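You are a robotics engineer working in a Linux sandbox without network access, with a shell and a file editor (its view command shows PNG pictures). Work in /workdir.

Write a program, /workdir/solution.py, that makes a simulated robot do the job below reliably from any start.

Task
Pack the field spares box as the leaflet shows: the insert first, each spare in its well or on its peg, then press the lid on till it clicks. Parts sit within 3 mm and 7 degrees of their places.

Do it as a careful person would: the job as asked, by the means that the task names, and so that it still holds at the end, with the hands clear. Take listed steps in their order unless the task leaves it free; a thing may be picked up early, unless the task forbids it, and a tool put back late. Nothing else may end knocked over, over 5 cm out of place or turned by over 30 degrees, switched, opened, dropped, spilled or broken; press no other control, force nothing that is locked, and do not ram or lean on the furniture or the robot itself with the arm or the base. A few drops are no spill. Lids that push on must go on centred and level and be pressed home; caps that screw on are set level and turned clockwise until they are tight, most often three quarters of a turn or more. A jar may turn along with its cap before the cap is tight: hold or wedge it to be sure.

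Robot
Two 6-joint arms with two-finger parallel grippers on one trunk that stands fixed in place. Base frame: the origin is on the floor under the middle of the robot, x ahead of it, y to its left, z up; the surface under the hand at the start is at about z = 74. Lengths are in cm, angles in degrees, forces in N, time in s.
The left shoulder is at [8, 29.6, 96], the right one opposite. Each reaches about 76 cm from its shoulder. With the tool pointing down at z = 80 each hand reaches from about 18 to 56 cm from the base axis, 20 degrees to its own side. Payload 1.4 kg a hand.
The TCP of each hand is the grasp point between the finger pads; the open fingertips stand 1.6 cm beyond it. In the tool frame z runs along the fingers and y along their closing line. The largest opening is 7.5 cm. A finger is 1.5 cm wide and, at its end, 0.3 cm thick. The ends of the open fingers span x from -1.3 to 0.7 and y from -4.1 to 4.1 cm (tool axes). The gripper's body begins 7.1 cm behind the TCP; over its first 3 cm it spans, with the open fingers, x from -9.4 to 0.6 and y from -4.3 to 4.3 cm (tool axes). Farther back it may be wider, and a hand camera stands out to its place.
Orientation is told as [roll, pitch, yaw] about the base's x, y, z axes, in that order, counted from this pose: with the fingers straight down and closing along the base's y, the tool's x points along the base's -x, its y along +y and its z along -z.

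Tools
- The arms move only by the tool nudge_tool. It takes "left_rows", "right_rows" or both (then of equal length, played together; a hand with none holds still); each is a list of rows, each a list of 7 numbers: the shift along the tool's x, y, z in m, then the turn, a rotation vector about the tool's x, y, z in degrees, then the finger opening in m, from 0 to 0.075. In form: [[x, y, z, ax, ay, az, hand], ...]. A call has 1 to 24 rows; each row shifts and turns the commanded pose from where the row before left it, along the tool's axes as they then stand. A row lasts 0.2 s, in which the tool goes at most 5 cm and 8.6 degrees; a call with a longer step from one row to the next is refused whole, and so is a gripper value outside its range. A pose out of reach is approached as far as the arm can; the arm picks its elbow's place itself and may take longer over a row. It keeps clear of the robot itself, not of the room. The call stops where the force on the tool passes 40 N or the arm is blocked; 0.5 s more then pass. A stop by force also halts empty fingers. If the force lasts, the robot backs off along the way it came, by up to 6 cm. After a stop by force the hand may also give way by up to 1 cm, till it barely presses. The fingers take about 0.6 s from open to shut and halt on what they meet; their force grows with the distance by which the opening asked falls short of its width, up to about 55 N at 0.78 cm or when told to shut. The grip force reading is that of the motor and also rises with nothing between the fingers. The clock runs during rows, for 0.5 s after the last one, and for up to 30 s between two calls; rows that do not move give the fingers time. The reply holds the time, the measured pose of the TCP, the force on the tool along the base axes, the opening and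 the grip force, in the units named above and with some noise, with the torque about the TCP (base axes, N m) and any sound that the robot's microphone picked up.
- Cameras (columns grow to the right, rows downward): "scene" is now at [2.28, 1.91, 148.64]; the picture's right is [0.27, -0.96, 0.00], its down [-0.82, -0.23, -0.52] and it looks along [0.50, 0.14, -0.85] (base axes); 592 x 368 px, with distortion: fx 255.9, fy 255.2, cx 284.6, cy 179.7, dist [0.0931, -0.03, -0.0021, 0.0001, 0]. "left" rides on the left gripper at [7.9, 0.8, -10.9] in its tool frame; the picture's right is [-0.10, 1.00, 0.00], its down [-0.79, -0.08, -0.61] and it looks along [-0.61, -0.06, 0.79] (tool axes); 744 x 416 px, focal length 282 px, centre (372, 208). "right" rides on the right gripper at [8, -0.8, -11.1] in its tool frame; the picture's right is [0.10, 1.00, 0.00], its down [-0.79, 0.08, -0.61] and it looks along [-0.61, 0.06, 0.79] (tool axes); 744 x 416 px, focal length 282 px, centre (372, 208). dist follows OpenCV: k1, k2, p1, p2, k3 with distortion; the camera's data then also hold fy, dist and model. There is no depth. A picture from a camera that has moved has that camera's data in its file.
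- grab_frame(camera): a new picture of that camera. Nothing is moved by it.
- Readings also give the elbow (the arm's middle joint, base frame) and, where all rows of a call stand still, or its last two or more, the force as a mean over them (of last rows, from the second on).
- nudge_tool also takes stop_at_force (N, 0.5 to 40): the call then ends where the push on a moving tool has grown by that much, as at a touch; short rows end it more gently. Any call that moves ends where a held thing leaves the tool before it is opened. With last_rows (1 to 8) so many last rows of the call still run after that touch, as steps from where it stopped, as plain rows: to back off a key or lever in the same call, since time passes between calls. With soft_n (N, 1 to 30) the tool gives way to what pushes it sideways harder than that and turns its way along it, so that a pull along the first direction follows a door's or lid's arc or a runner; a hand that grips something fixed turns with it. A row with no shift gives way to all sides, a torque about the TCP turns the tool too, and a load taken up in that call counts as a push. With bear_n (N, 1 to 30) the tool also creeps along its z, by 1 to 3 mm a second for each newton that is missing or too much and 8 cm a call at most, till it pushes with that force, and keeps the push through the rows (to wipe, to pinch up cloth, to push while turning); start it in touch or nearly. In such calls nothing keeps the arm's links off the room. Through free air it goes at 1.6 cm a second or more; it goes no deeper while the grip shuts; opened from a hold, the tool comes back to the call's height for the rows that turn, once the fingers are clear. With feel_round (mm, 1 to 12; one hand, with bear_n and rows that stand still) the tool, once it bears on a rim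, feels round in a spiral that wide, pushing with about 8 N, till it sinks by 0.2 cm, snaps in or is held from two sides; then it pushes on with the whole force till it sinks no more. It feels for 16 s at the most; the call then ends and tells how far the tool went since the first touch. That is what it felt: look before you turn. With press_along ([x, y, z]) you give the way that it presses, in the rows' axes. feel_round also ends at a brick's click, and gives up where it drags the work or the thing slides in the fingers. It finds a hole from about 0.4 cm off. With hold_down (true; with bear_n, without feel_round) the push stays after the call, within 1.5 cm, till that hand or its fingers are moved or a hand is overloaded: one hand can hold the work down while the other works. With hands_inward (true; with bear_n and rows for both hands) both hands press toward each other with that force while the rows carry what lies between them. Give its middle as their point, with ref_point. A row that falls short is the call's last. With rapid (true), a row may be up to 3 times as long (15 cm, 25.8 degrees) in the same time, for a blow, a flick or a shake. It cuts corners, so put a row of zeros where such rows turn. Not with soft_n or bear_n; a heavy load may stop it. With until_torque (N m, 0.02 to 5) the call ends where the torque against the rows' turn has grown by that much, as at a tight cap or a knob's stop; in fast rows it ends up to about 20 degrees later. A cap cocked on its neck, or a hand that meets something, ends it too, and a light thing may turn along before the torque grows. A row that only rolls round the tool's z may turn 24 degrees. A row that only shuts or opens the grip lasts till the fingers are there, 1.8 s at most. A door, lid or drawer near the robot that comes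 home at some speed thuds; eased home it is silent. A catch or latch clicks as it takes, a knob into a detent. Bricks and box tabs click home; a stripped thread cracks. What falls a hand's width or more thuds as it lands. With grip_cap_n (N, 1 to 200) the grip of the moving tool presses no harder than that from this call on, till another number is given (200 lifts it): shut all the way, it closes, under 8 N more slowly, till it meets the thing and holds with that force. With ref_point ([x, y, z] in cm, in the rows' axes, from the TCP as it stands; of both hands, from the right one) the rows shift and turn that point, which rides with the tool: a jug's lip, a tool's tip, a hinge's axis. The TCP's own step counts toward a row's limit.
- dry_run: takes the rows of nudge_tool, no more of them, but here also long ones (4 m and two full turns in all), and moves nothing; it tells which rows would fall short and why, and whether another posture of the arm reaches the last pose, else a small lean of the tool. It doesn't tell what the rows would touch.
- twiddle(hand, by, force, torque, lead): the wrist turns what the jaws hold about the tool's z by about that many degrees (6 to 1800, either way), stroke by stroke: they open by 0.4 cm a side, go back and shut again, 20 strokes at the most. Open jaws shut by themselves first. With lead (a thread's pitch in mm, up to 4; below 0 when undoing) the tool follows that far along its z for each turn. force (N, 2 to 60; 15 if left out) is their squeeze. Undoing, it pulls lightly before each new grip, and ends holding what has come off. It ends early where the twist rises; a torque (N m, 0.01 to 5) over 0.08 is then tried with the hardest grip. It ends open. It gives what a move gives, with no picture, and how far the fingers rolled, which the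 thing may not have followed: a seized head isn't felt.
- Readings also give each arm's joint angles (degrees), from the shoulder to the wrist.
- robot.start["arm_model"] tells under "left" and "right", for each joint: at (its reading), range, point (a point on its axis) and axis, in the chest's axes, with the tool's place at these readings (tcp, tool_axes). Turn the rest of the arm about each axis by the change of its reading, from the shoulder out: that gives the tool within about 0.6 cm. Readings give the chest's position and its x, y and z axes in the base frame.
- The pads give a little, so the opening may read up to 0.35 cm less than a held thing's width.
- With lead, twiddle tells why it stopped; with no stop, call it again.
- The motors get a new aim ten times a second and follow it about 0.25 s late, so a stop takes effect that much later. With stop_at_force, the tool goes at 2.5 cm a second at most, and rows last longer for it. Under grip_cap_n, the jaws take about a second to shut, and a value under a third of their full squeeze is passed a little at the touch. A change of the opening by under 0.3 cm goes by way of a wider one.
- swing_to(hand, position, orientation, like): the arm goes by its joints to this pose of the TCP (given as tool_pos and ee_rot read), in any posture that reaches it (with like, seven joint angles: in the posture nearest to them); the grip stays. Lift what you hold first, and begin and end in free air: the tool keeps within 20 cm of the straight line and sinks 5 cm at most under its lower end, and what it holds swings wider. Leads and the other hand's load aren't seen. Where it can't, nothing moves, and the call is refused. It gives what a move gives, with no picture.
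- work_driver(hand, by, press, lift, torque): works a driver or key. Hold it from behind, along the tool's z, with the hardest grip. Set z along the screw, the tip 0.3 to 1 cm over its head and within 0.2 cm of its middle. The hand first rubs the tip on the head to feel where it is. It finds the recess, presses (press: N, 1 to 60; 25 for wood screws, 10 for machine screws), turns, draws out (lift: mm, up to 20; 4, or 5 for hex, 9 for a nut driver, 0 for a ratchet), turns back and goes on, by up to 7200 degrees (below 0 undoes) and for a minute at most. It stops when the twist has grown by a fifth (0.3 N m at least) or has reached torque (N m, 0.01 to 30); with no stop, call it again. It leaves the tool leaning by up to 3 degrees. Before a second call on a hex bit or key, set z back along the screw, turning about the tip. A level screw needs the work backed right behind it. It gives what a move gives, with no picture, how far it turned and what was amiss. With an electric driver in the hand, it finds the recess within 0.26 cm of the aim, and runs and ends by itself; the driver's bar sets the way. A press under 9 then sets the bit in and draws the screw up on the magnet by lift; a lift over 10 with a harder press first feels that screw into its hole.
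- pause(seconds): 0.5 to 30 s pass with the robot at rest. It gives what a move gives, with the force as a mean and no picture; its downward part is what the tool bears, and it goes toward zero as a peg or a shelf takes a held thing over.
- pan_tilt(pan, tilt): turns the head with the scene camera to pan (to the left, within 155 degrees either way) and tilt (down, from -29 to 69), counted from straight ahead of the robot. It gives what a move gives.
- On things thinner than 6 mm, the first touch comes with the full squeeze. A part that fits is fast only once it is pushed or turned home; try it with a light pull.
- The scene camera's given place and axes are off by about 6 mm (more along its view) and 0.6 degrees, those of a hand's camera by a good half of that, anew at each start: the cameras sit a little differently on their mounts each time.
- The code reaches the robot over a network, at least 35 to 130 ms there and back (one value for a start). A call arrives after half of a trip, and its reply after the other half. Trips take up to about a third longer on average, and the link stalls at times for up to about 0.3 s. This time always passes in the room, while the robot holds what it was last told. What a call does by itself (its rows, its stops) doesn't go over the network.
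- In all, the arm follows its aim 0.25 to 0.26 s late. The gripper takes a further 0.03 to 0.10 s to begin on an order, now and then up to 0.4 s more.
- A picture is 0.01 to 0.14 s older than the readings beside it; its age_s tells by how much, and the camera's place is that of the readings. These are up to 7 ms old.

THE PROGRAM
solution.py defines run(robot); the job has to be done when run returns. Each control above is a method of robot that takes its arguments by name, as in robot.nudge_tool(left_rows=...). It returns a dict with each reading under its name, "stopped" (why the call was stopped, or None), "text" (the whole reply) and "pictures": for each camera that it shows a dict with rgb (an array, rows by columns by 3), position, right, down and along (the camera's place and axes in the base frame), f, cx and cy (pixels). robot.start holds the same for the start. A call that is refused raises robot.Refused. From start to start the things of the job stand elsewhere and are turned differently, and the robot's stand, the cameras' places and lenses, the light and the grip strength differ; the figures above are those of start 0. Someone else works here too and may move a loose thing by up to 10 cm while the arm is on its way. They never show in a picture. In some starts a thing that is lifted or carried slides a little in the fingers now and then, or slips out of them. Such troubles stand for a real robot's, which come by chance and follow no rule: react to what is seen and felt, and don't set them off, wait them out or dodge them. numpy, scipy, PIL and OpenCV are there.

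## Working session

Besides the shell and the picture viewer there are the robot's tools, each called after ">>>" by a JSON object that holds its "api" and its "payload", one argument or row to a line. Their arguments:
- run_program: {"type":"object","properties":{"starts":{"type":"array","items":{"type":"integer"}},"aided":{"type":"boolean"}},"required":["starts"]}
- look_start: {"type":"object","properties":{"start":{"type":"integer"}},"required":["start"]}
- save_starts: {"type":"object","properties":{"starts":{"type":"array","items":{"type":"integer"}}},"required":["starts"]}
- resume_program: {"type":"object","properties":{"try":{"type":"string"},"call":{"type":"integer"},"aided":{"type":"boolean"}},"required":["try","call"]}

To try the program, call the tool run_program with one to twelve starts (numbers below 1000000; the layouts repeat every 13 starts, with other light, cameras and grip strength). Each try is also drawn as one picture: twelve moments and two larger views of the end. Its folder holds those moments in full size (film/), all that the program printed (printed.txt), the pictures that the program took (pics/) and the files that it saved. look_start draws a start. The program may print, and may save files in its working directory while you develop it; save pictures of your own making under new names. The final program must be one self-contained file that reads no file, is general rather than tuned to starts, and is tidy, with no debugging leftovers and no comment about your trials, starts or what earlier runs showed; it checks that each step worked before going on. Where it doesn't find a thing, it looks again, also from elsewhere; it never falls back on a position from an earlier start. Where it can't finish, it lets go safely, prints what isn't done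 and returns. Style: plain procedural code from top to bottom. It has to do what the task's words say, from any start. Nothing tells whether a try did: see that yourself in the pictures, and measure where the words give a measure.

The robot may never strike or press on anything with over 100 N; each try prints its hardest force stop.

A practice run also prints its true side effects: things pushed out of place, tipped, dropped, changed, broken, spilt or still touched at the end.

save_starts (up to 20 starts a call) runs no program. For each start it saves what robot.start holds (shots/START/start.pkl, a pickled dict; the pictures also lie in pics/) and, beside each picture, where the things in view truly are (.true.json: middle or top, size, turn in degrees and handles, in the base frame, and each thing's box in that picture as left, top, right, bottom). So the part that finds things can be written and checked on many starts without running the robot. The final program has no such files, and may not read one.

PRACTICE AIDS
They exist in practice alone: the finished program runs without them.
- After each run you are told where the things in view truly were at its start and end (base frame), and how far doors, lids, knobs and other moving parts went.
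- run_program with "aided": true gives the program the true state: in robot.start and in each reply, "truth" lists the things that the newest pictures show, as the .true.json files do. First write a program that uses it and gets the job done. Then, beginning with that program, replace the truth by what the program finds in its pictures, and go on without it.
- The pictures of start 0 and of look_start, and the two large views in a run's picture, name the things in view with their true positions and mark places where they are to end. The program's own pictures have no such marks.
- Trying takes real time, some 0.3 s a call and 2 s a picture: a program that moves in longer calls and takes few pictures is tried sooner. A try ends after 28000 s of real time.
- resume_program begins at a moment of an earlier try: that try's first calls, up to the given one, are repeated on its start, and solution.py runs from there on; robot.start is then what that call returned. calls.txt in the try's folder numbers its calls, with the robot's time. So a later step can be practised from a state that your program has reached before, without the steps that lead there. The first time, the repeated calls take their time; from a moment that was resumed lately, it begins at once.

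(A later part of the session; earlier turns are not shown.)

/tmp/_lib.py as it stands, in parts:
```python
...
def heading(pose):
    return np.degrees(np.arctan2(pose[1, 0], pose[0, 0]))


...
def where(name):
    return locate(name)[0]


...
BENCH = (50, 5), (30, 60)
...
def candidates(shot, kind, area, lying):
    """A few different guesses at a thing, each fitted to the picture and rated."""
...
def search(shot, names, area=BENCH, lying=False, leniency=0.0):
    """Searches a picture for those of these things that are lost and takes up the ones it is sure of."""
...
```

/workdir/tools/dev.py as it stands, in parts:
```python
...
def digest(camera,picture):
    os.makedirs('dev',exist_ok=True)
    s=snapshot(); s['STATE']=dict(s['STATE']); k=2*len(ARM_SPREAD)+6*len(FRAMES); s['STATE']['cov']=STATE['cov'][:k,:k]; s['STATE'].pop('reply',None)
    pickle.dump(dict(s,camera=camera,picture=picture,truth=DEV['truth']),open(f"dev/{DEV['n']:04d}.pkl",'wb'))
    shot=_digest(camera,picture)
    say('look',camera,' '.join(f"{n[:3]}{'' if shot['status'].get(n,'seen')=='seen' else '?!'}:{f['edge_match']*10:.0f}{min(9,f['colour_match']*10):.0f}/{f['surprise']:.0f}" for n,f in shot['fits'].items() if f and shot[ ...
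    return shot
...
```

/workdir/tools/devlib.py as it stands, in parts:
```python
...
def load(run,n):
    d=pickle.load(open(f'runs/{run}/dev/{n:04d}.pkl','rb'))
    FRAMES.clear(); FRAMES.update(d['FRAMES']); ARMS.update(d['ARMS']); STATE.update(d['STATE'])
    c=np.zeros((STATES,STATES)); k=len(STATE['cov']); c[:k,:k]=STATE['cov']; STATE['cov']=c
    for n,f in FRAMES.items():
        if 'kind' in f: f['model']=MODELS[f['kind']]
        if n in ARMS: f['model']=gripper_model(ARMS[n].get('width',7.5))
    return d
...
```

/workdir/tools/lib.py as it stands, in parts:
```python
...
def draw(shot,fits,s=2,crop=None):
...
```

>>> {"api": "run_program", "payload": {
  "starts": [0,4],
  "aided": true
}}

```text
start 0: the program ran to its end; ended at 187 s after 128 calls; force stops 0; side effects: none; picture: runs/019_start0/film.png
truly, at the start (base frame, cm): field spares box middle [53.0, 17.5, 76.9], turned 85.0 degrees; moulded insert middle [50.7, 45.7, 76.4], turned -88.0 degrees; starter cord reel middle [67.6, 21.1, 75.5], turned 146.0 degrees; fuel filter middle [38.3, 19.8, 75.8], turned -47.0 degrees; fuel filter middle [51.6, -12.8, 76.2], turned -25.0 degrees; mixing oil shot middle [57.6, -5.8, 76.4], turned -89.0 degrees; gear grease pot middle [69.7, -3.6, 75.6], turned -95.0 degrees; fuel primer middle [42.4, -17.7, 75.5], turned 64.0 degrees; rim sprocket middle [40.5, -9.6, 74.6], turned 123.0 degrees; long cover nut middle [39.8, 10.8, 74.8], turned 114.0 degrees; long cover nut middle [42.6, -22.0, 74.8], turned -168.0 degrees; spares box lid middle [64.5, 46.0, 75.7], turned -88.0 degrees; lid tray middle [57.6, 45.9, 74.6], turned -88.0 degrees; picking tray middle [54.5, -7.5, 74.6], turned -90.0 degrees
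truly, at the end (base frame, cm): field spares box middle [53.1, 17.6, 76.9], turned 85.0 degrees; moulded insert middle [50.7, 45.7, 76.4], turned -88.0 degrees; starter cord reel middle [67.6, 21.1, 75.5], turned 146.0 degrees; fuel filter middle [38.3, 19.8, 75.8], turned -47.0 degrees; fuel filter middle [51.6, -12.8, 76.2], turned -25.0 degrees; mixing oil shot middle [57.6, -5.8, 76.4], turned -89.0 degrees; gear grease pot middle [69.7, -3.6, 75.6], turned -95.0 degrees; fuel primer middle [42.4, -17.7, 75.5], turned 64.0 degrees; rim sprocket middle [40.5, -9.6, 74.6], turned 123.0 degrees; long cover nut middle [39.8, 10.8, 74.8], turned 114.0 degrees; long cover nut middle [42.6, -22.0, 74.8], turned -168.0 degrees; spares box lid middle [53.1, 17.6, 80.6], turned -95.0 degrees; picking tray middle [54.5, -7.5, 74.6], turned -90.0 degrees; field spares leaflet middle [83.0, 18.0, 87.3], turned -90.0 degrees; lid tray middle [57.6, 45.9, 74.6], turned -88.0 degrees
t lid:79/2 ree:89/1
[51 113s] lifted [-0.2  -1.85 -4.18 -0.69 -0.26 -0.19] true [63.9, 45.8] z81.3 yaw-89.0 tilt1 | est [63.78 45.79 81.61] yaw90.9 tilt1.2
[51 113s] CHECKPOINT held
[56 121s] look left box:76/9 lid:77/1 oil:69/2
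[60 125s] look left box:71/9 lid:78/1 oil:69/1
[63 128s] inched miss 1.40 [ 2.71  0.52  6.1  -0.33 -0.3   0.22] lag [-0.16 -0.08 -0.13 -1.2  -0.41 -0.29] 
[64 128s] look left box:60/12 lid:78/1 pot:89/3 oil:69/0
[64 128s] lined miss 0.35 [ 2.06 -0.45  6.26 -0.3  -0.19  0.15] lag [-0.14 -0.07 -0.16 -1.22 -0.37 -0.36] 
[64 128s] CHECKPOINT hover
[73 136s] dipped miss 1.58 [ 1.34  0.02 -0.66  0.28  0.2  -0.11] lag [-0.32  2.53 -0.17 -0.76 -0.69  0.  ] F [-4.3, 0.1, 5.4] 
[75 137s] look left box:70/9 lid:78/1 pot:89/6 oil:79/2
[84 145s] inched miss 1.09 [ 2.86  0.22  7.09 -0.01 -0.21  0.04] lag [-0.23 -0.03 -0.21 -0.26  0.45 -0.32] 
[85 145s] look left box:71/16 lid:78/1 pot:89/0 oil:69/0
[85 145s] lined miss 0.54 [ 2.77 -0.32  8.06  0.05 -0.02 -0.15] lag [-0.16 -0.07 -0.19 -0.25  0.52 -0.37] 
[85 145s] CHECKPOINT hover
[96 154s] dipped miss 1.43 [ 0.13 -0.1  -3.01  0.39  0.94 -0.21] lag [-0.28  2.66 -0.27  0.13  0.47 -0.33] F [-2.9, -0.1, 2.5] 
[100 158s] look left lef:80/1 lid:87/10 pot:89/3 oil:69/8
[100 158s] rests [0.19 0.08 2.47 0.63 0.09 0.03] true [53.1, 17.6] z79.3 yaw-95.0 tilt0 | est [52.69 17.57 79.46] yaw84.5 tilt0.5
[100 158s] CHECKPOINT done
[103 162s] look left lef:80/6 lid:89/9 ree:89/6 pot:88/1 oil:59/11 fil:69/6
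[106 165s] look left lef:70/4 lid:89/2 ree:99/0 pot:89/1 oil:69/2 fil:59/1
[119 177s] press 6 [2.3, -0.1, 5.5] [-0.25  0.04 -0.31] [-0.08  1.89  1.07  0.85  0.11  0.12]
[120 178s] press 9 [-0.3, 0.3, 6.8] [-0.26  0.06 -0.33] [-0.01  2.94  1.5   1.23  0.07  0.02]
[121 179s] press 12 [-0.7, 0.6, 8.4] [-0.34 -0.11 -0.38] [-0.26  3.95  2.02  1.61  0.1   0.03]
[122 181s] press 15 [3.0, 0.1, 12.9] [-0.29 -0.02 -0.41] [0.11 4.92 2.7  1.97 0.17 0.01]
[123 182s] press 18 [1.1, -0.2, 17.3] [-0.31  0.01 -0.47] [-0.01  5.97  3.14  2.34  0.11  0.  ]
[124 182s] TEXT None ['heard: snap']
[124 183s] press 21 [-0.4, -0.1, 17.4] [-0.35 -0.03 -0.57] [-0.1   6.88  3.8   2.61  0.16  0.01]
[125 184s] press 24 [1.0, -0.2, 20.4] [-0.4   0.06 -0.66] [0.1  7.97 4.21 2.92 0.32 0.03]
[128 187s] look left lef:70/4 box:60/5 lid:89/17 ree:89/5 pot:88/4 oil:69/7 fil:69/3
[128 187s] true [53.1, 17.6] z79.2 yaw-95.0 tilt0 | est [52.56 17.55 79.4 ] yaw84.9 tilt0.6 true [53.1, 17.6] z74.0 yaw85.0 tilt0 | est [52.67 17.69 74.06] yaw84.1 tilt0.2

start 4: the program crashed; ended at 1009 s after 214 calls; force stops 0; side effects: none; picture: runs/019_start4/film.png
truly, at the start (base frame, cm): field spares box middle [41.2, 28.8, 76.9], turned -161.0 degrees; moulded insert middle [50.7, 55.2, 76.4], turned -91.0 degrees; starter cord reel middle [66.1, 30.6, 75.5], turned 57.0 degrees; fuel filter middle [46.3, 14.8, 75.8], turned -87.0 degrees; fuel filter middle [69.6, -10.5, 75.8], turned 174.0 degrees; mixing oil shot middle [39.0, 11.2, 76.0], turned -148.0 degrees; gear grease pot middle [60.3, 18.4, 75.6], turned 160.0 degrees; fuel primer middle [71.0, 2.1, 75.5], turned 83.0 degrees; rim sprocket middle [54.0, -12.8, 74.6], turned -5.0 degrees; long cover nut middle [33.9, 4.0,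 74.8], turned 94.0 degrees; long cover nut middle [40.0, 2.0, 74.8], turned 40.0 degrees; spares box lid middle [64.6, 55.0, 75.7], turned -91.0 degrees
truly, at the end (base frame, cm): field spares box middle [41.2, 28.8, 76.9], turned -161.0 degrees; fuel filter middle [46.3, 14.8, 75.8], turned -87.0 degrees; fuel filter middle [69.6, -10.5, 75.8], turned 174.0 degrees; mixing oil shot middle [39.0, 11.2, 76.0], turned -148.0 degrees; gear grease pot middle [60.3, 18.4, 75.6], turned 160.0 degrees; fuel primer middle [71.0, 2.1, 75.5], turned 83.0 degrees; rim sprocket middle [54.0, -12.8, 74.6], turned -5.0 degrees; long cover nut middle [33.9, 4.0, 74.8], turned 94.0 degrees; long cover nut middle [40.0, 2.0, 74.8], turned 40.0 degrees; spares box lid middle [64.6, 55.0, 75.7], turned -91.0 degrees; picking tray middle [54.5, 2.5, 74.6], turned -90.0 degrees
ef:80/0 pri:88/1
[148 814s] look left lef:80/0 pri:89/1 spr?!:35/8
[151 824s] look left lef:80/0 ree:98/1 pot:79/2 pri:99/0 spr?!:34/5
[156 842s] look right rig:80/1 ree:95/1 pot:99/4 fil?!:30/2 pri:87/1 spr?!:37/3
[159 847s] look right rig:80/1 ree:87/1 pot:99/2 fil?!:40/4 pri:87/0 spr?!:37/4
[162 851s] look right rig:90/1 ree:87/0 pot:89/1 fil?!:40/7 pri:88/0 spr?!:37/6
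[165 855s] look right rig:90/0 ree:96/2 pot:99/0 fil?!:40/2 pri:87/1 spr?!:46/6
[168 860s] look right rig:80/1 ree:97/0 pot:99/1 fil?!:40/1 pri:87/1 spr?!:37/3
[171 866s] look right rig:90/0 fil?!:40/9 pri:89/1 spr?!:27/10
[176 880s] look left lef:80/0 lid:59/4 ree:96/2 oil:69/9 fil:88/1 pri:88/1 nut:99/4 nut:79/8
[179 890s] look left lef:90/0 ree:96/1 pot:88/0 fil:89/0 pri:79/0 nut:89/1
[182 902s] look left lef:80/0 lid?!:48/12 ree:87/0 oil:89/1 fil:79/0 pri:88/0 nut:99/1 nut:99/0
[185 912s] look left lef:90/0 lid?!:49/6 ins:89/1 pot:89/3 oil:89/1 fil:78/0 fil:66/2 spr?!:40/13 nut:99/0 nut:99/1
[188 924s] look left lef:80/0 ree:85/0 pot:97/1 fil:89/1 spr?!:31/4 nut:99/1 nut:79/3
[191 932s] look left lef:90/0 pot:88/1 oil:89/2 fil:89/1 spr?!:21/4 nut:89/0 nut:99/1
[194 944s] look left lef:90/0 pot:97/1 fil:89/1 spr?!:32/3 nut:89/1
[197 954s] look left lef:80/0 pot:98/1 oil:89/1 fil:89/0 pri:87/0 spr?!:30/2 nut:89/1 nut:99/1
[200 964s] look left lef:80/0 lid:49/6 ree:87/2 pot:87/2 oil:79/2 fil:79/0 pri:88/1 spr?!:32/2 nut:99/1 nut:89/2
[207 986s] look right rig:90/0 lid?!:56/27 ins:76/1 pot:99/1 oil:79/1 pri:87/0 spr?!:36/3 nut:79/3 nut:99/1
[214 1009s] look left lef:90/0 pot:87/1 oil:89/1 fil:89/0 spr?!:31/14 nut:89/1 nut:89/0
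[214 1009s] FOUND box 0.94 true [41.2, 28.8] z74.0 yaw-161.0 tilt0 | est [79.   17.38 73.97] yaw85.4 tilt0.1
[214 1009s] CHECKPOINT surveyed
Traceback (most recent call last):
  File "solution.py", line 1868, in run
    try: DEV['truth']=robot.start.get('truth'); main(Spy(robot))
                                                ~~~~^^^^^^^^^^^^
  File "solution.py", line 1873, in main
    plan=plan_next(name,[]); note('plan',name,plan); pick_up(robot,name,plan); checkpoint('held'); put_in(robot,name,plan); checkpoint('done')
  File "solution.py", line 1387, in plan_next
    raise Setback('no hand can get at it')
<run_path>.Setback: no hand can get at it
```

```bash
cd /workdir; cut -c1-220 runs/019_start4/printed.txt | head -32; cut -c1-220 runs/019_start0/printed.txt | sed -n 14,34p; ls runs/019_start4/pics | head -5
```

```text
[8 12s] look scene 
[8 12s] FOUND insert 1.16 true [50.7, 55.2] z74.4 yaw-91.0 tilt0 | est [50.62 55.32 74.4 ] yaw-89.9 tilt0.0
[8 12s] FOUND lid 1.03 true [64.6, 55.0] z74.4 yaw-91.0 tilt0 | est [43.07 30.28 74.4 ] yaw20.4 tilt0.0
[8 12s] FOUND picking tray 1.23 est [54.34  3.09 74.  ] yaw-89.8 tilt0.0
[10 33s] look scene lid:69/9 ins:56/2
[12 39s] look scene lid:69/8 ins:56/1
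[16 51s] look right rig:90/5
[19 56s] look right rig:90/2
[19 56s] FOUND sprocket 1.39 true [54.0, -12.8] z74.0 yaw-5.0 tilt0 | est [ 53.33 -13.14  74.  ] yaw-0.1 tilt0.0
[19 56s] FOUND pot 1.38 true [60.3, 18.4] z74.0 yaw160.0 tilt0 | est [59.36 17.78 73.99] yaw-2.8 tilt0.0
[19 56s] FOUND reel 1.28 true [66.1, 30.6] z74.0 yaw57.0 tilt0 | est [64.98 29.71 73.99] yaw2.4 tilt0.0
[19 56s] FOUND filter 1 1.16 true [69.6, -10.5] z74.0 yaw174.0 tilt0 | est [ 69.36 -10.6   74.  ] yaw-4.6 tilt0.0
[24 80s] look left lef:80/4 ree:95/5 pot:99/7 spr:99/14
[24 80s] FOUND primer 1.27 true [71.0, 2.1] z74.0 yaw83.0 tilt0 | est [70.37  1.3  74.  ] yaw2.0 tilt0.0
[27 93s] look left lef:80/1 lid?!:47/9 ins:99/9 ree:85/1 pot:98/2 fil:58/5 pri:88/2
[27 93s] FOUND nut 1 1.40 true [40.0, 2.0] z74.0 yaw40.0 tilt0 | est [39.65  1.11 74.  ] yaw38.7 tilt0.0
[27 93s] FOUND nut 2 1.34 true [33.9, 4.0] z74.0 yaw94.0 tilt0 | est [33.64  3.14 74.01] yaw33.1 tilt0.0
[27 93s] FOUND oil 1.21 true [39.0, 11.2] z74.0 yaw-148.0 tilt0 | est [38.75 10.26 73.99] yaw-4.8 tilt0.0
[27 93s] FOUND filter 2 1.17 true [46.3, 14.8] z74.0 yaw-87.0 tilt0 | est [46.04 13.91 74.  ] yaw3.8 tilt0.0
[31 109s] look scene lid:69/8 ins:56/1 ree:97/4 pot:77/4 oil:77/5 fil?!:37/1 fil?!:57/1 pri:74/9 spr:86/10 nut?!:33/2 nut?!:59/5
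[33 115s] look scene lid:69/7 ins:55/1 ree:107/1 pot:67/1 oil:87/1 fil?!:37/0 fil?!:46/2 pri:54/0 spr:87/1 nut?!:42/2 nut?!:44/5
[35 120s] look scene lid:69/7 ins:56/0 ree:97/1 pot:77/0 oil:77/0 fil?!:37/0 fil?!:47/1 pri:74/0 spr:86/0 nut?!:49/4 nut?!:34/5
[38 131s] look left lef:80/2 lid?!:45/6 ins:89/2 pot:58/18 fil:68/11 pri:77/2 nut:89/1 nut:99/2
[41 151s] look left lef:80/1 lid?!:49/3 ins:99/6 ree:96/2 pot:89/19 oil:59/13 fil:58/5 fil:55/8 pri:89/7
[44 166s] look left lef:80/1 ree:97/2 pot:89/18 fil:78/1 pri:99/2
[47 179s] look left lef:80/1 fil:79/5 pri:99/1 spr:99/6
[50 194s] look left lef:80/0 ree:96/9 pot:77/16 fil:68/0 fil:68/23 nut:99/9
[53 210s] look left lef:80/1 lid:97/14 pot:87/7 oil:89/2 fil:79/3 pri:78/9 spr:89/4 nut:79/1 nut:89/0
[60 239s] look right rig:90/2 oil:77/5 fil:68/0 spr:87/3 nut:69/0 nut:89/0
[63 258s] look right rig:90/3 lid?!:44/13 ins:65/4 oil:69/1 fil:68/0 spr:77/1 nut:69/0 nut:89/0
[66 279s] look right rig:90/1 ree:97/1 pot:99/3 pri:78/2 spr:89/3
[69 289s] look right rig:90/1 pot:89/4 fil:79/7 pri:79/0 spr:79/1
[12 42s] FOUND pot 1.05 true [69.7, -3.6] z74.0 yaw-95.0 tilt0 | est [67.09 -4.08 73.99] yaw-6.7 tilt0.0
[15 64s] look right rig:80/2 box:89/5 lid:89/9 pot:99/15 oil:89/12 fil:89/3
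[15 64s] FOUND reel 1.38 true [67.6, 21.1] z74.0 yaw146.0 tilt0 | est [67.07 20.7  74.01] yaw6.0 tilt0.0
[20 78s] look left lef:80/8 box:79/1 lid:79/2 ins:99/3 ree:89/2 oil:69/4 fil:69/1
[23 83s] look left lef:80/2 box:69/3 lid:89/3 ins:79/1 pot:89/1 fil:79/0 pri:79/8 spr:89/2 nut:79/6 nut:89/1
[23 83s] CHECKPOINT surveyed
[23 83s] ===== lid left 36 90 cost 4.8 open 7.5 [64.37 45.83 74.37] -> box [52.65 17.42 79.2 ]
[26 89s] look left lef:90/2 lid:99/11 ree:98/3
[32 95s] look left lef:80/2 lid:88/3 ins:99/14 ree?!:83/4
[36 99s] look left lef:80/2 lid:88/3 ins:79/4 ree?!:82/3
[46 108s] grasp [ 1.29  0.31  0.68  0.29  0.32 -0.04] true [64.5, 46.1] z74.4 yaw-88.0 tilt0 | est [64.32 45.91 74.39] yaw91.1 tilt0.1
[47 109s] gripped 5.95 5.75 55.3
[51 113s] look left lid:79/2 ree:89/1
[51 113s] lifted [-0.2  -1.85 -4.18 -0.69 -0.26 -0.19] true [63.9, 45.8] z81.3 yaw-89.0 tilt1 | est [63.78 45.79 81.61] yaw90.9 tilt1.2
[51 113s] CHECKPOINT held
[56 121s] look left box:76/9 lid:77/1 oil:69/2
[60 125s] look left box:71/9 lid:78/1 oil:69/1
[63 128s] inched miss 1.40 [ 2.71  0.52  6.1  -0.33 -0.3   0.22] lag [-0.16 -0.08 -0.13 -1.2  -0.41 -0.29] 
[64 128s] look left box:60/12 lid:78/1 pot:89/3 oil:69/0
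[64 128s] lined miss 0.35 [ 2.06 -0.45  6.26 -0.3  -0.19  0.15] lag [-0.14 -0.07 -0.16 -1.22 -0.37 -0.36] 
[64 128s] CHECKPOINT hover
000_left.json
000_left.png
000_right.json
000_right.png
000_scene.json
```

```bash
cd /workdir && export OMP_NUM_THREADS=1 && cat tools/devlib.py; ls runs/019_start4/dev | head -4; cat > /tmp/t5.py <<'E'
exec(open('/workdir/tools/devlib.py').read())
d=pickle.load(open('runs/019_start4/dev/0008.pkl','rb'))
cv2.imwrite('/tmp/p.png',cv2.resize(np.asarray(d['picture']['rgb'])[40:300,0:420,::-1],None,fx=3.5,fy=3.5,interpolation=cv2.INTER_CUBIC))
E
python /tmp/t5.py
```

```text
exec(open('/workdir/tools/lib.py').read())
def load(run,n):
    d=pickle.load(open(f'runs/{run}/dev/{n:04d}.pkl','rb'))
    FRAMES.clear(); FRAMES.update(d['FRAMES']); ARMS.update(d['ARMS']); STATE.update(d['STATE'])
    c=np.zeros((STATES,STATES)); k=len(STATE['cov']); c[:k,:k]=STATE['cov']; STATE['cov']=c
    for n,f in FRAMES.items():
        if 'kind' in f: f['model']=MODELS[f['kind']]
        if n in ARMS: f['model']=gripper_model(ARMS[n].get('width',7.5))
    return d
def devs(run): return sorted(int(os.path.basename(f)[:4]) for f in glob.glob(f'runs/{run}/dev/*.pkl'))
def crop_at(shot,name,fits,half=60,s=4):
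    c=project(shot,carry(between(shot['camera'],name)[0],FRAMES[name]['model']['middle']))
    im=draw(shot,fits,s); im=cv2.copyMakeBorder(im,half*s,half*s,half*s,half*s,0)
    x,y=np.clip(c,0,[743,415]).astype(int)*s
    return im[y:y+2*half*s,x:x+2*half*s].copy()
0008.pkl
0010.pkl
0012.pkl
0016.pkl
```

View /tmp/p.png

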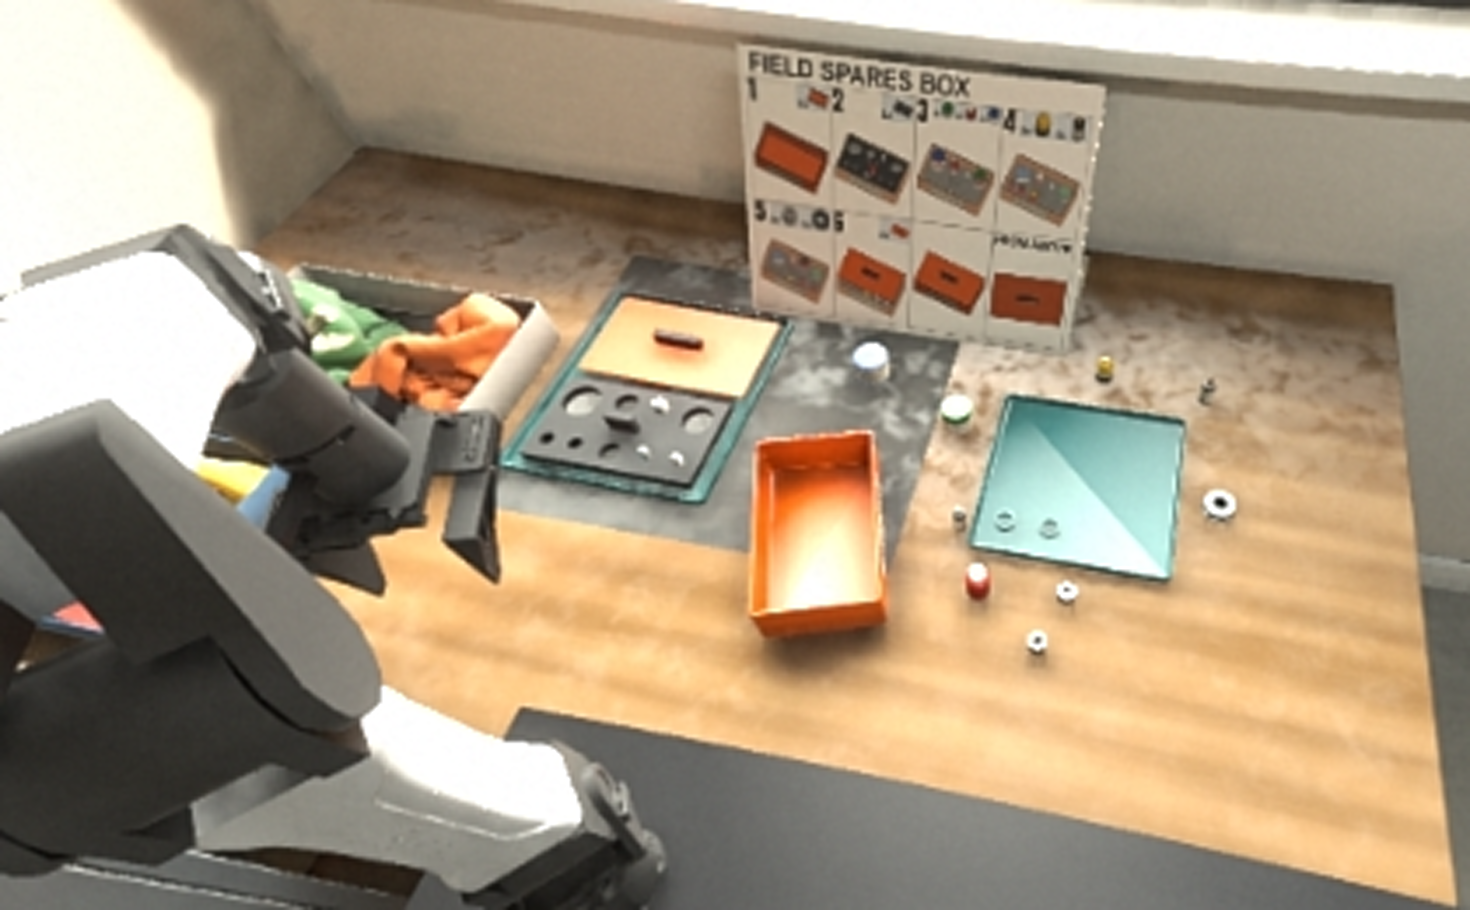

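```bash
cd /workdir && export OMP_NUM_THREADS=1 && cat tools/find_test.py | head -40; cat > /tmp/t6.py <<'E'
exec(open('/workdir/tools/devlib.py').read())
d=load('019_start4',8); shot=digest('scene',d['picture']); search(shot,['insert'])
for k in ('lid','box'):
    for c in candidates(shot,k,BENCH,False):
        P=where(shot['camera'])@c['pose']; print(k,P[:3,3],round(heading(P)),f"e{c['edge_match']:.2f} c{c['colour_match']:.2f} sh{c['share']:.2f} n{len(c['points'])}")
E
time python /tmp/t6.py
```

```text
exec(open('/workdir/tools/lib.py').read())
OUT=[]
for run in sys.argv[1:]:
    L=pickle.load(open(f'runs/010_start{run}/log.pkl','rb')); begin_estimate(L[0][1]); d=L[1][1]; replay_state(d)
    shot=digest('scene',d['pictures']['scene']); TH=[t for t in layout_truth(int(run))]; txt=run; t0=time.time()
    for _,dd in L:
        for t in dd['truth']:
            if t['name'] in KIND and not any(np.hypot(*np.subtract(t['centre'][:2],u['centre'][:2]))<1 for u in TH): TH.append(t)
    for k in ('insert','lid','box','picking tray'):
        cs=sorted(candidates(shot,k,BENCH,False),key=lambda c:-c['rating'])
        search(shot,[k],BENCH)
        t=[t for t in TH if KIND.get(t['name'],t['name'])==k][0]
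        txt+=f" {k}:"+(f"d{np.hypot(*(where(k)[:2,3]-t['centre'][:2])):.1f} y{(heading(where(k))-t['yaw']+90)%360-90:.0f}" if k in things() else 'NONE')+str([round(float(c['rating']),2) for c in cs[:2]])
    print(txt,f'{time.time()-t0:.0f}s',flush=True)
    for i,(tag,d) in enumerate(L[2:]):
        if i%6 not in(0,2): continue
        replay_state(d); cam,pic=list(d['pictures'].items())[0]; shot=digest(cam,pic); t0=time.time()
        off=where('box')[:2,3]-[t for t in TH if t['name']=='field spares box'][0]['centre'][:2]
        for k in sorted(set(map(kind_of,SPARES))):
            for c in candidates(shot,k,BENCH,False):
                p=(where(shot['camera'])@c['pose'])[:3,3]
                near=min([t for t in TH if t['name'] in KIND],key=lambda t:np.hypot(*(p[:2]-off-t['centre'][:2]))); dist=np.hypot(*(p[:2]-off-near['centre'][:2]))
                OUT.append(dict(run=run,i=i,kind=k,near=KIND[near['name']],lying=near['tilt']>20,dist=float(dist),e=float(c['edge_match']),c=float(c['colour_match']),z=c['pose'][2,3],share=c['share'],p=p,n=c['distinct']))
pickle.dump(OUT,open(f'/tmp/find_{sys.argv[1]}.pkl','wb'))
lid [64.47 55.18 74.53] 90 e0.84 c0.39 sh1.00 n291
lid [38.23 27.84 74.4 ] 18 e0.41 c0.84 sh1.00 n291
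lid [43.31 30.34 74.36] 20 e0.57 c0.92 sh1.00 n291
lid [25.09 29.49 74.4 ] 91 e0.41 c0.72 sh1.00 n291
lid [ 25.61 -22.06  74.34] 91 e0.47 c0.64 sh1.00 n291
lid [85.55 18.57 74.42] 82 e0.36 c0.56 sh1.00 n291
box [41.23 28.77 73.93] 19 e0.68 c0.91 sh1.00 n425
box [35.53 26.72 73.95] 19 e0.47 c0.75 sh1.00 n426
box [60.79 52.28 73.91] 89 e0.62 c0.52 sh0.91 n390
box [80.5  17.78 74.  ] 88 e0.47 c0.57 sh1.00 n420
box [45.39 29.91 74.05] 19 e0.46 c0.80 sh1.00 n425
box [74.88 17.72 73.89] 92 e0.51 c0.50 sh1.00 n421
real	0m9.481s
user	0m9.234s
sys	0m0.244s
```

```bash
cd /workdir && export OMP_NUM_THREADS=1 && cat > /tmp/t7.py <<'E'
exec(open('/workdir/tools/devlib.py').read())
ims=[]
for n in (36,64,100,128):
    d=load('019_start0',n); shot=digest(d['camera'],d['picture'])
    if n==36: print([(t['name'],t.get('size'),t['centre'],t['foot_top_z']) for t in d['truth']])
    ims.append(cv2.resize(draw(shot,{k:v for k,v in shot['fits'].items() if k in('lid','box')},2),None,fx=.62,fy=.62,interpolation=cv2.INTER_AREA))
cv2.imwrite('/tmp/p.png',np.vstack([np.hstack(ims[:2]),np.hstack(ims[2:])]))
E
python /tmp/t7.py
```

```text
Traceback (most recent call last):
  File "/tmp/t7.py", line 5, in <module>
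    if n==36: print([(t['name'],t.get('size'),t['centre'],t['foot_top_z']) for t in d['truth']])
                                                          ~^^^^^^^^^^^^^^
KeyError: 'foot_top_z'
```

View /tmp/p.png

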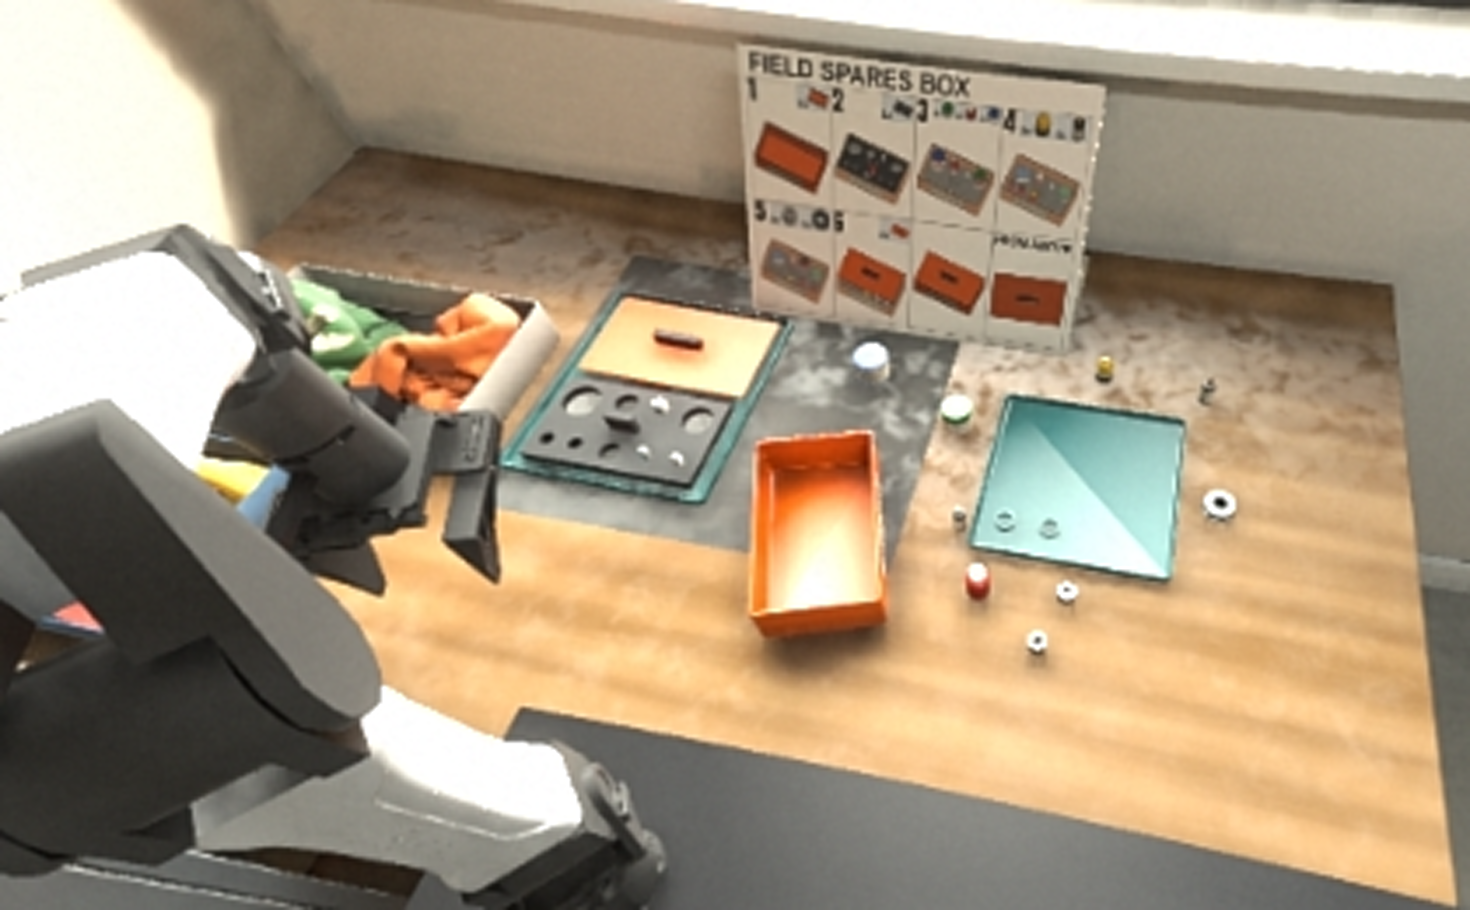

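```bash
cd /workdir && export OMP_NUM_THREADS=1 && sed -i "s/t\['foot_top_z'\])/t.get('foot_top_z'))/" /tmp/t7.py && python /tmp/t7.py
```

```text
[('field spares box', [21.0, 12.6, 5.8], [53.0, 17.5, 76.9], [74.0, 79.8]), ('moulded insert', [20.1, 11.7, 4.0], [50.7, 45.7, 76.4], [74.4, 78.4]), ('starter cord reel', [4.2, 4.2, 3.1], [67.6, 21.1, 75.5], [74.0, 77.1]), ('fuel filter', [1.5, 1.5, 3.7], [38.3, 19.8, 75.8], [74.0, 77.7]), ('fuel filter', [1.5, 1.5, 3.7], [51.6, -12.8, 76.2], [74.4, 78.1]), ('mixing oil shot', [2.6, 2.6, 4.0], [57.6, -5.8, 76.4], [74.4, 78.4]), ('gear grease pot', [3.6, 3.6, 3.2], [69.7, -3.6, 75.6], [74.0, 77.2]), ('fuel primer', [2.2, 2.2, 3.1], [42.4, -17.7, 75.5], [74.0, 77.1]), ('rim sprocket', [3.3, 3.3, 1.3], [40.5, -9.6, 74.6], [74.0, 75.3]), ('long cover nut', [1.9, 1.6, 1.6], [39.8, 10.8, 74.8], [74.0, 75.6]), ('long cover nut', [1.9, 1.6, 1.6], [42.6, -22.0, 74.8], [74.0, 75.6]), ('spares box lid', [21.0, 12.6, 2.7], [64.5, 46.0, 75.7], [74.4, 77.1]), ('lid tray', [24.0, 29.0, 1.2], [57.6, 45.9, 74.6], [74.0, 75.2]), ('orange t-shirt', None, [53.1, 67.4, 77.6], None), ('t-shirt basket', [22.0, 31.2, 6.0], [53.0, 76.2, 77.0], [74.0, 80.0]), ('field spares leaflet', [42.0, 19.3, 26.5], [83.0, 18.0, 87.3], [74.0, 100.5])]
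```

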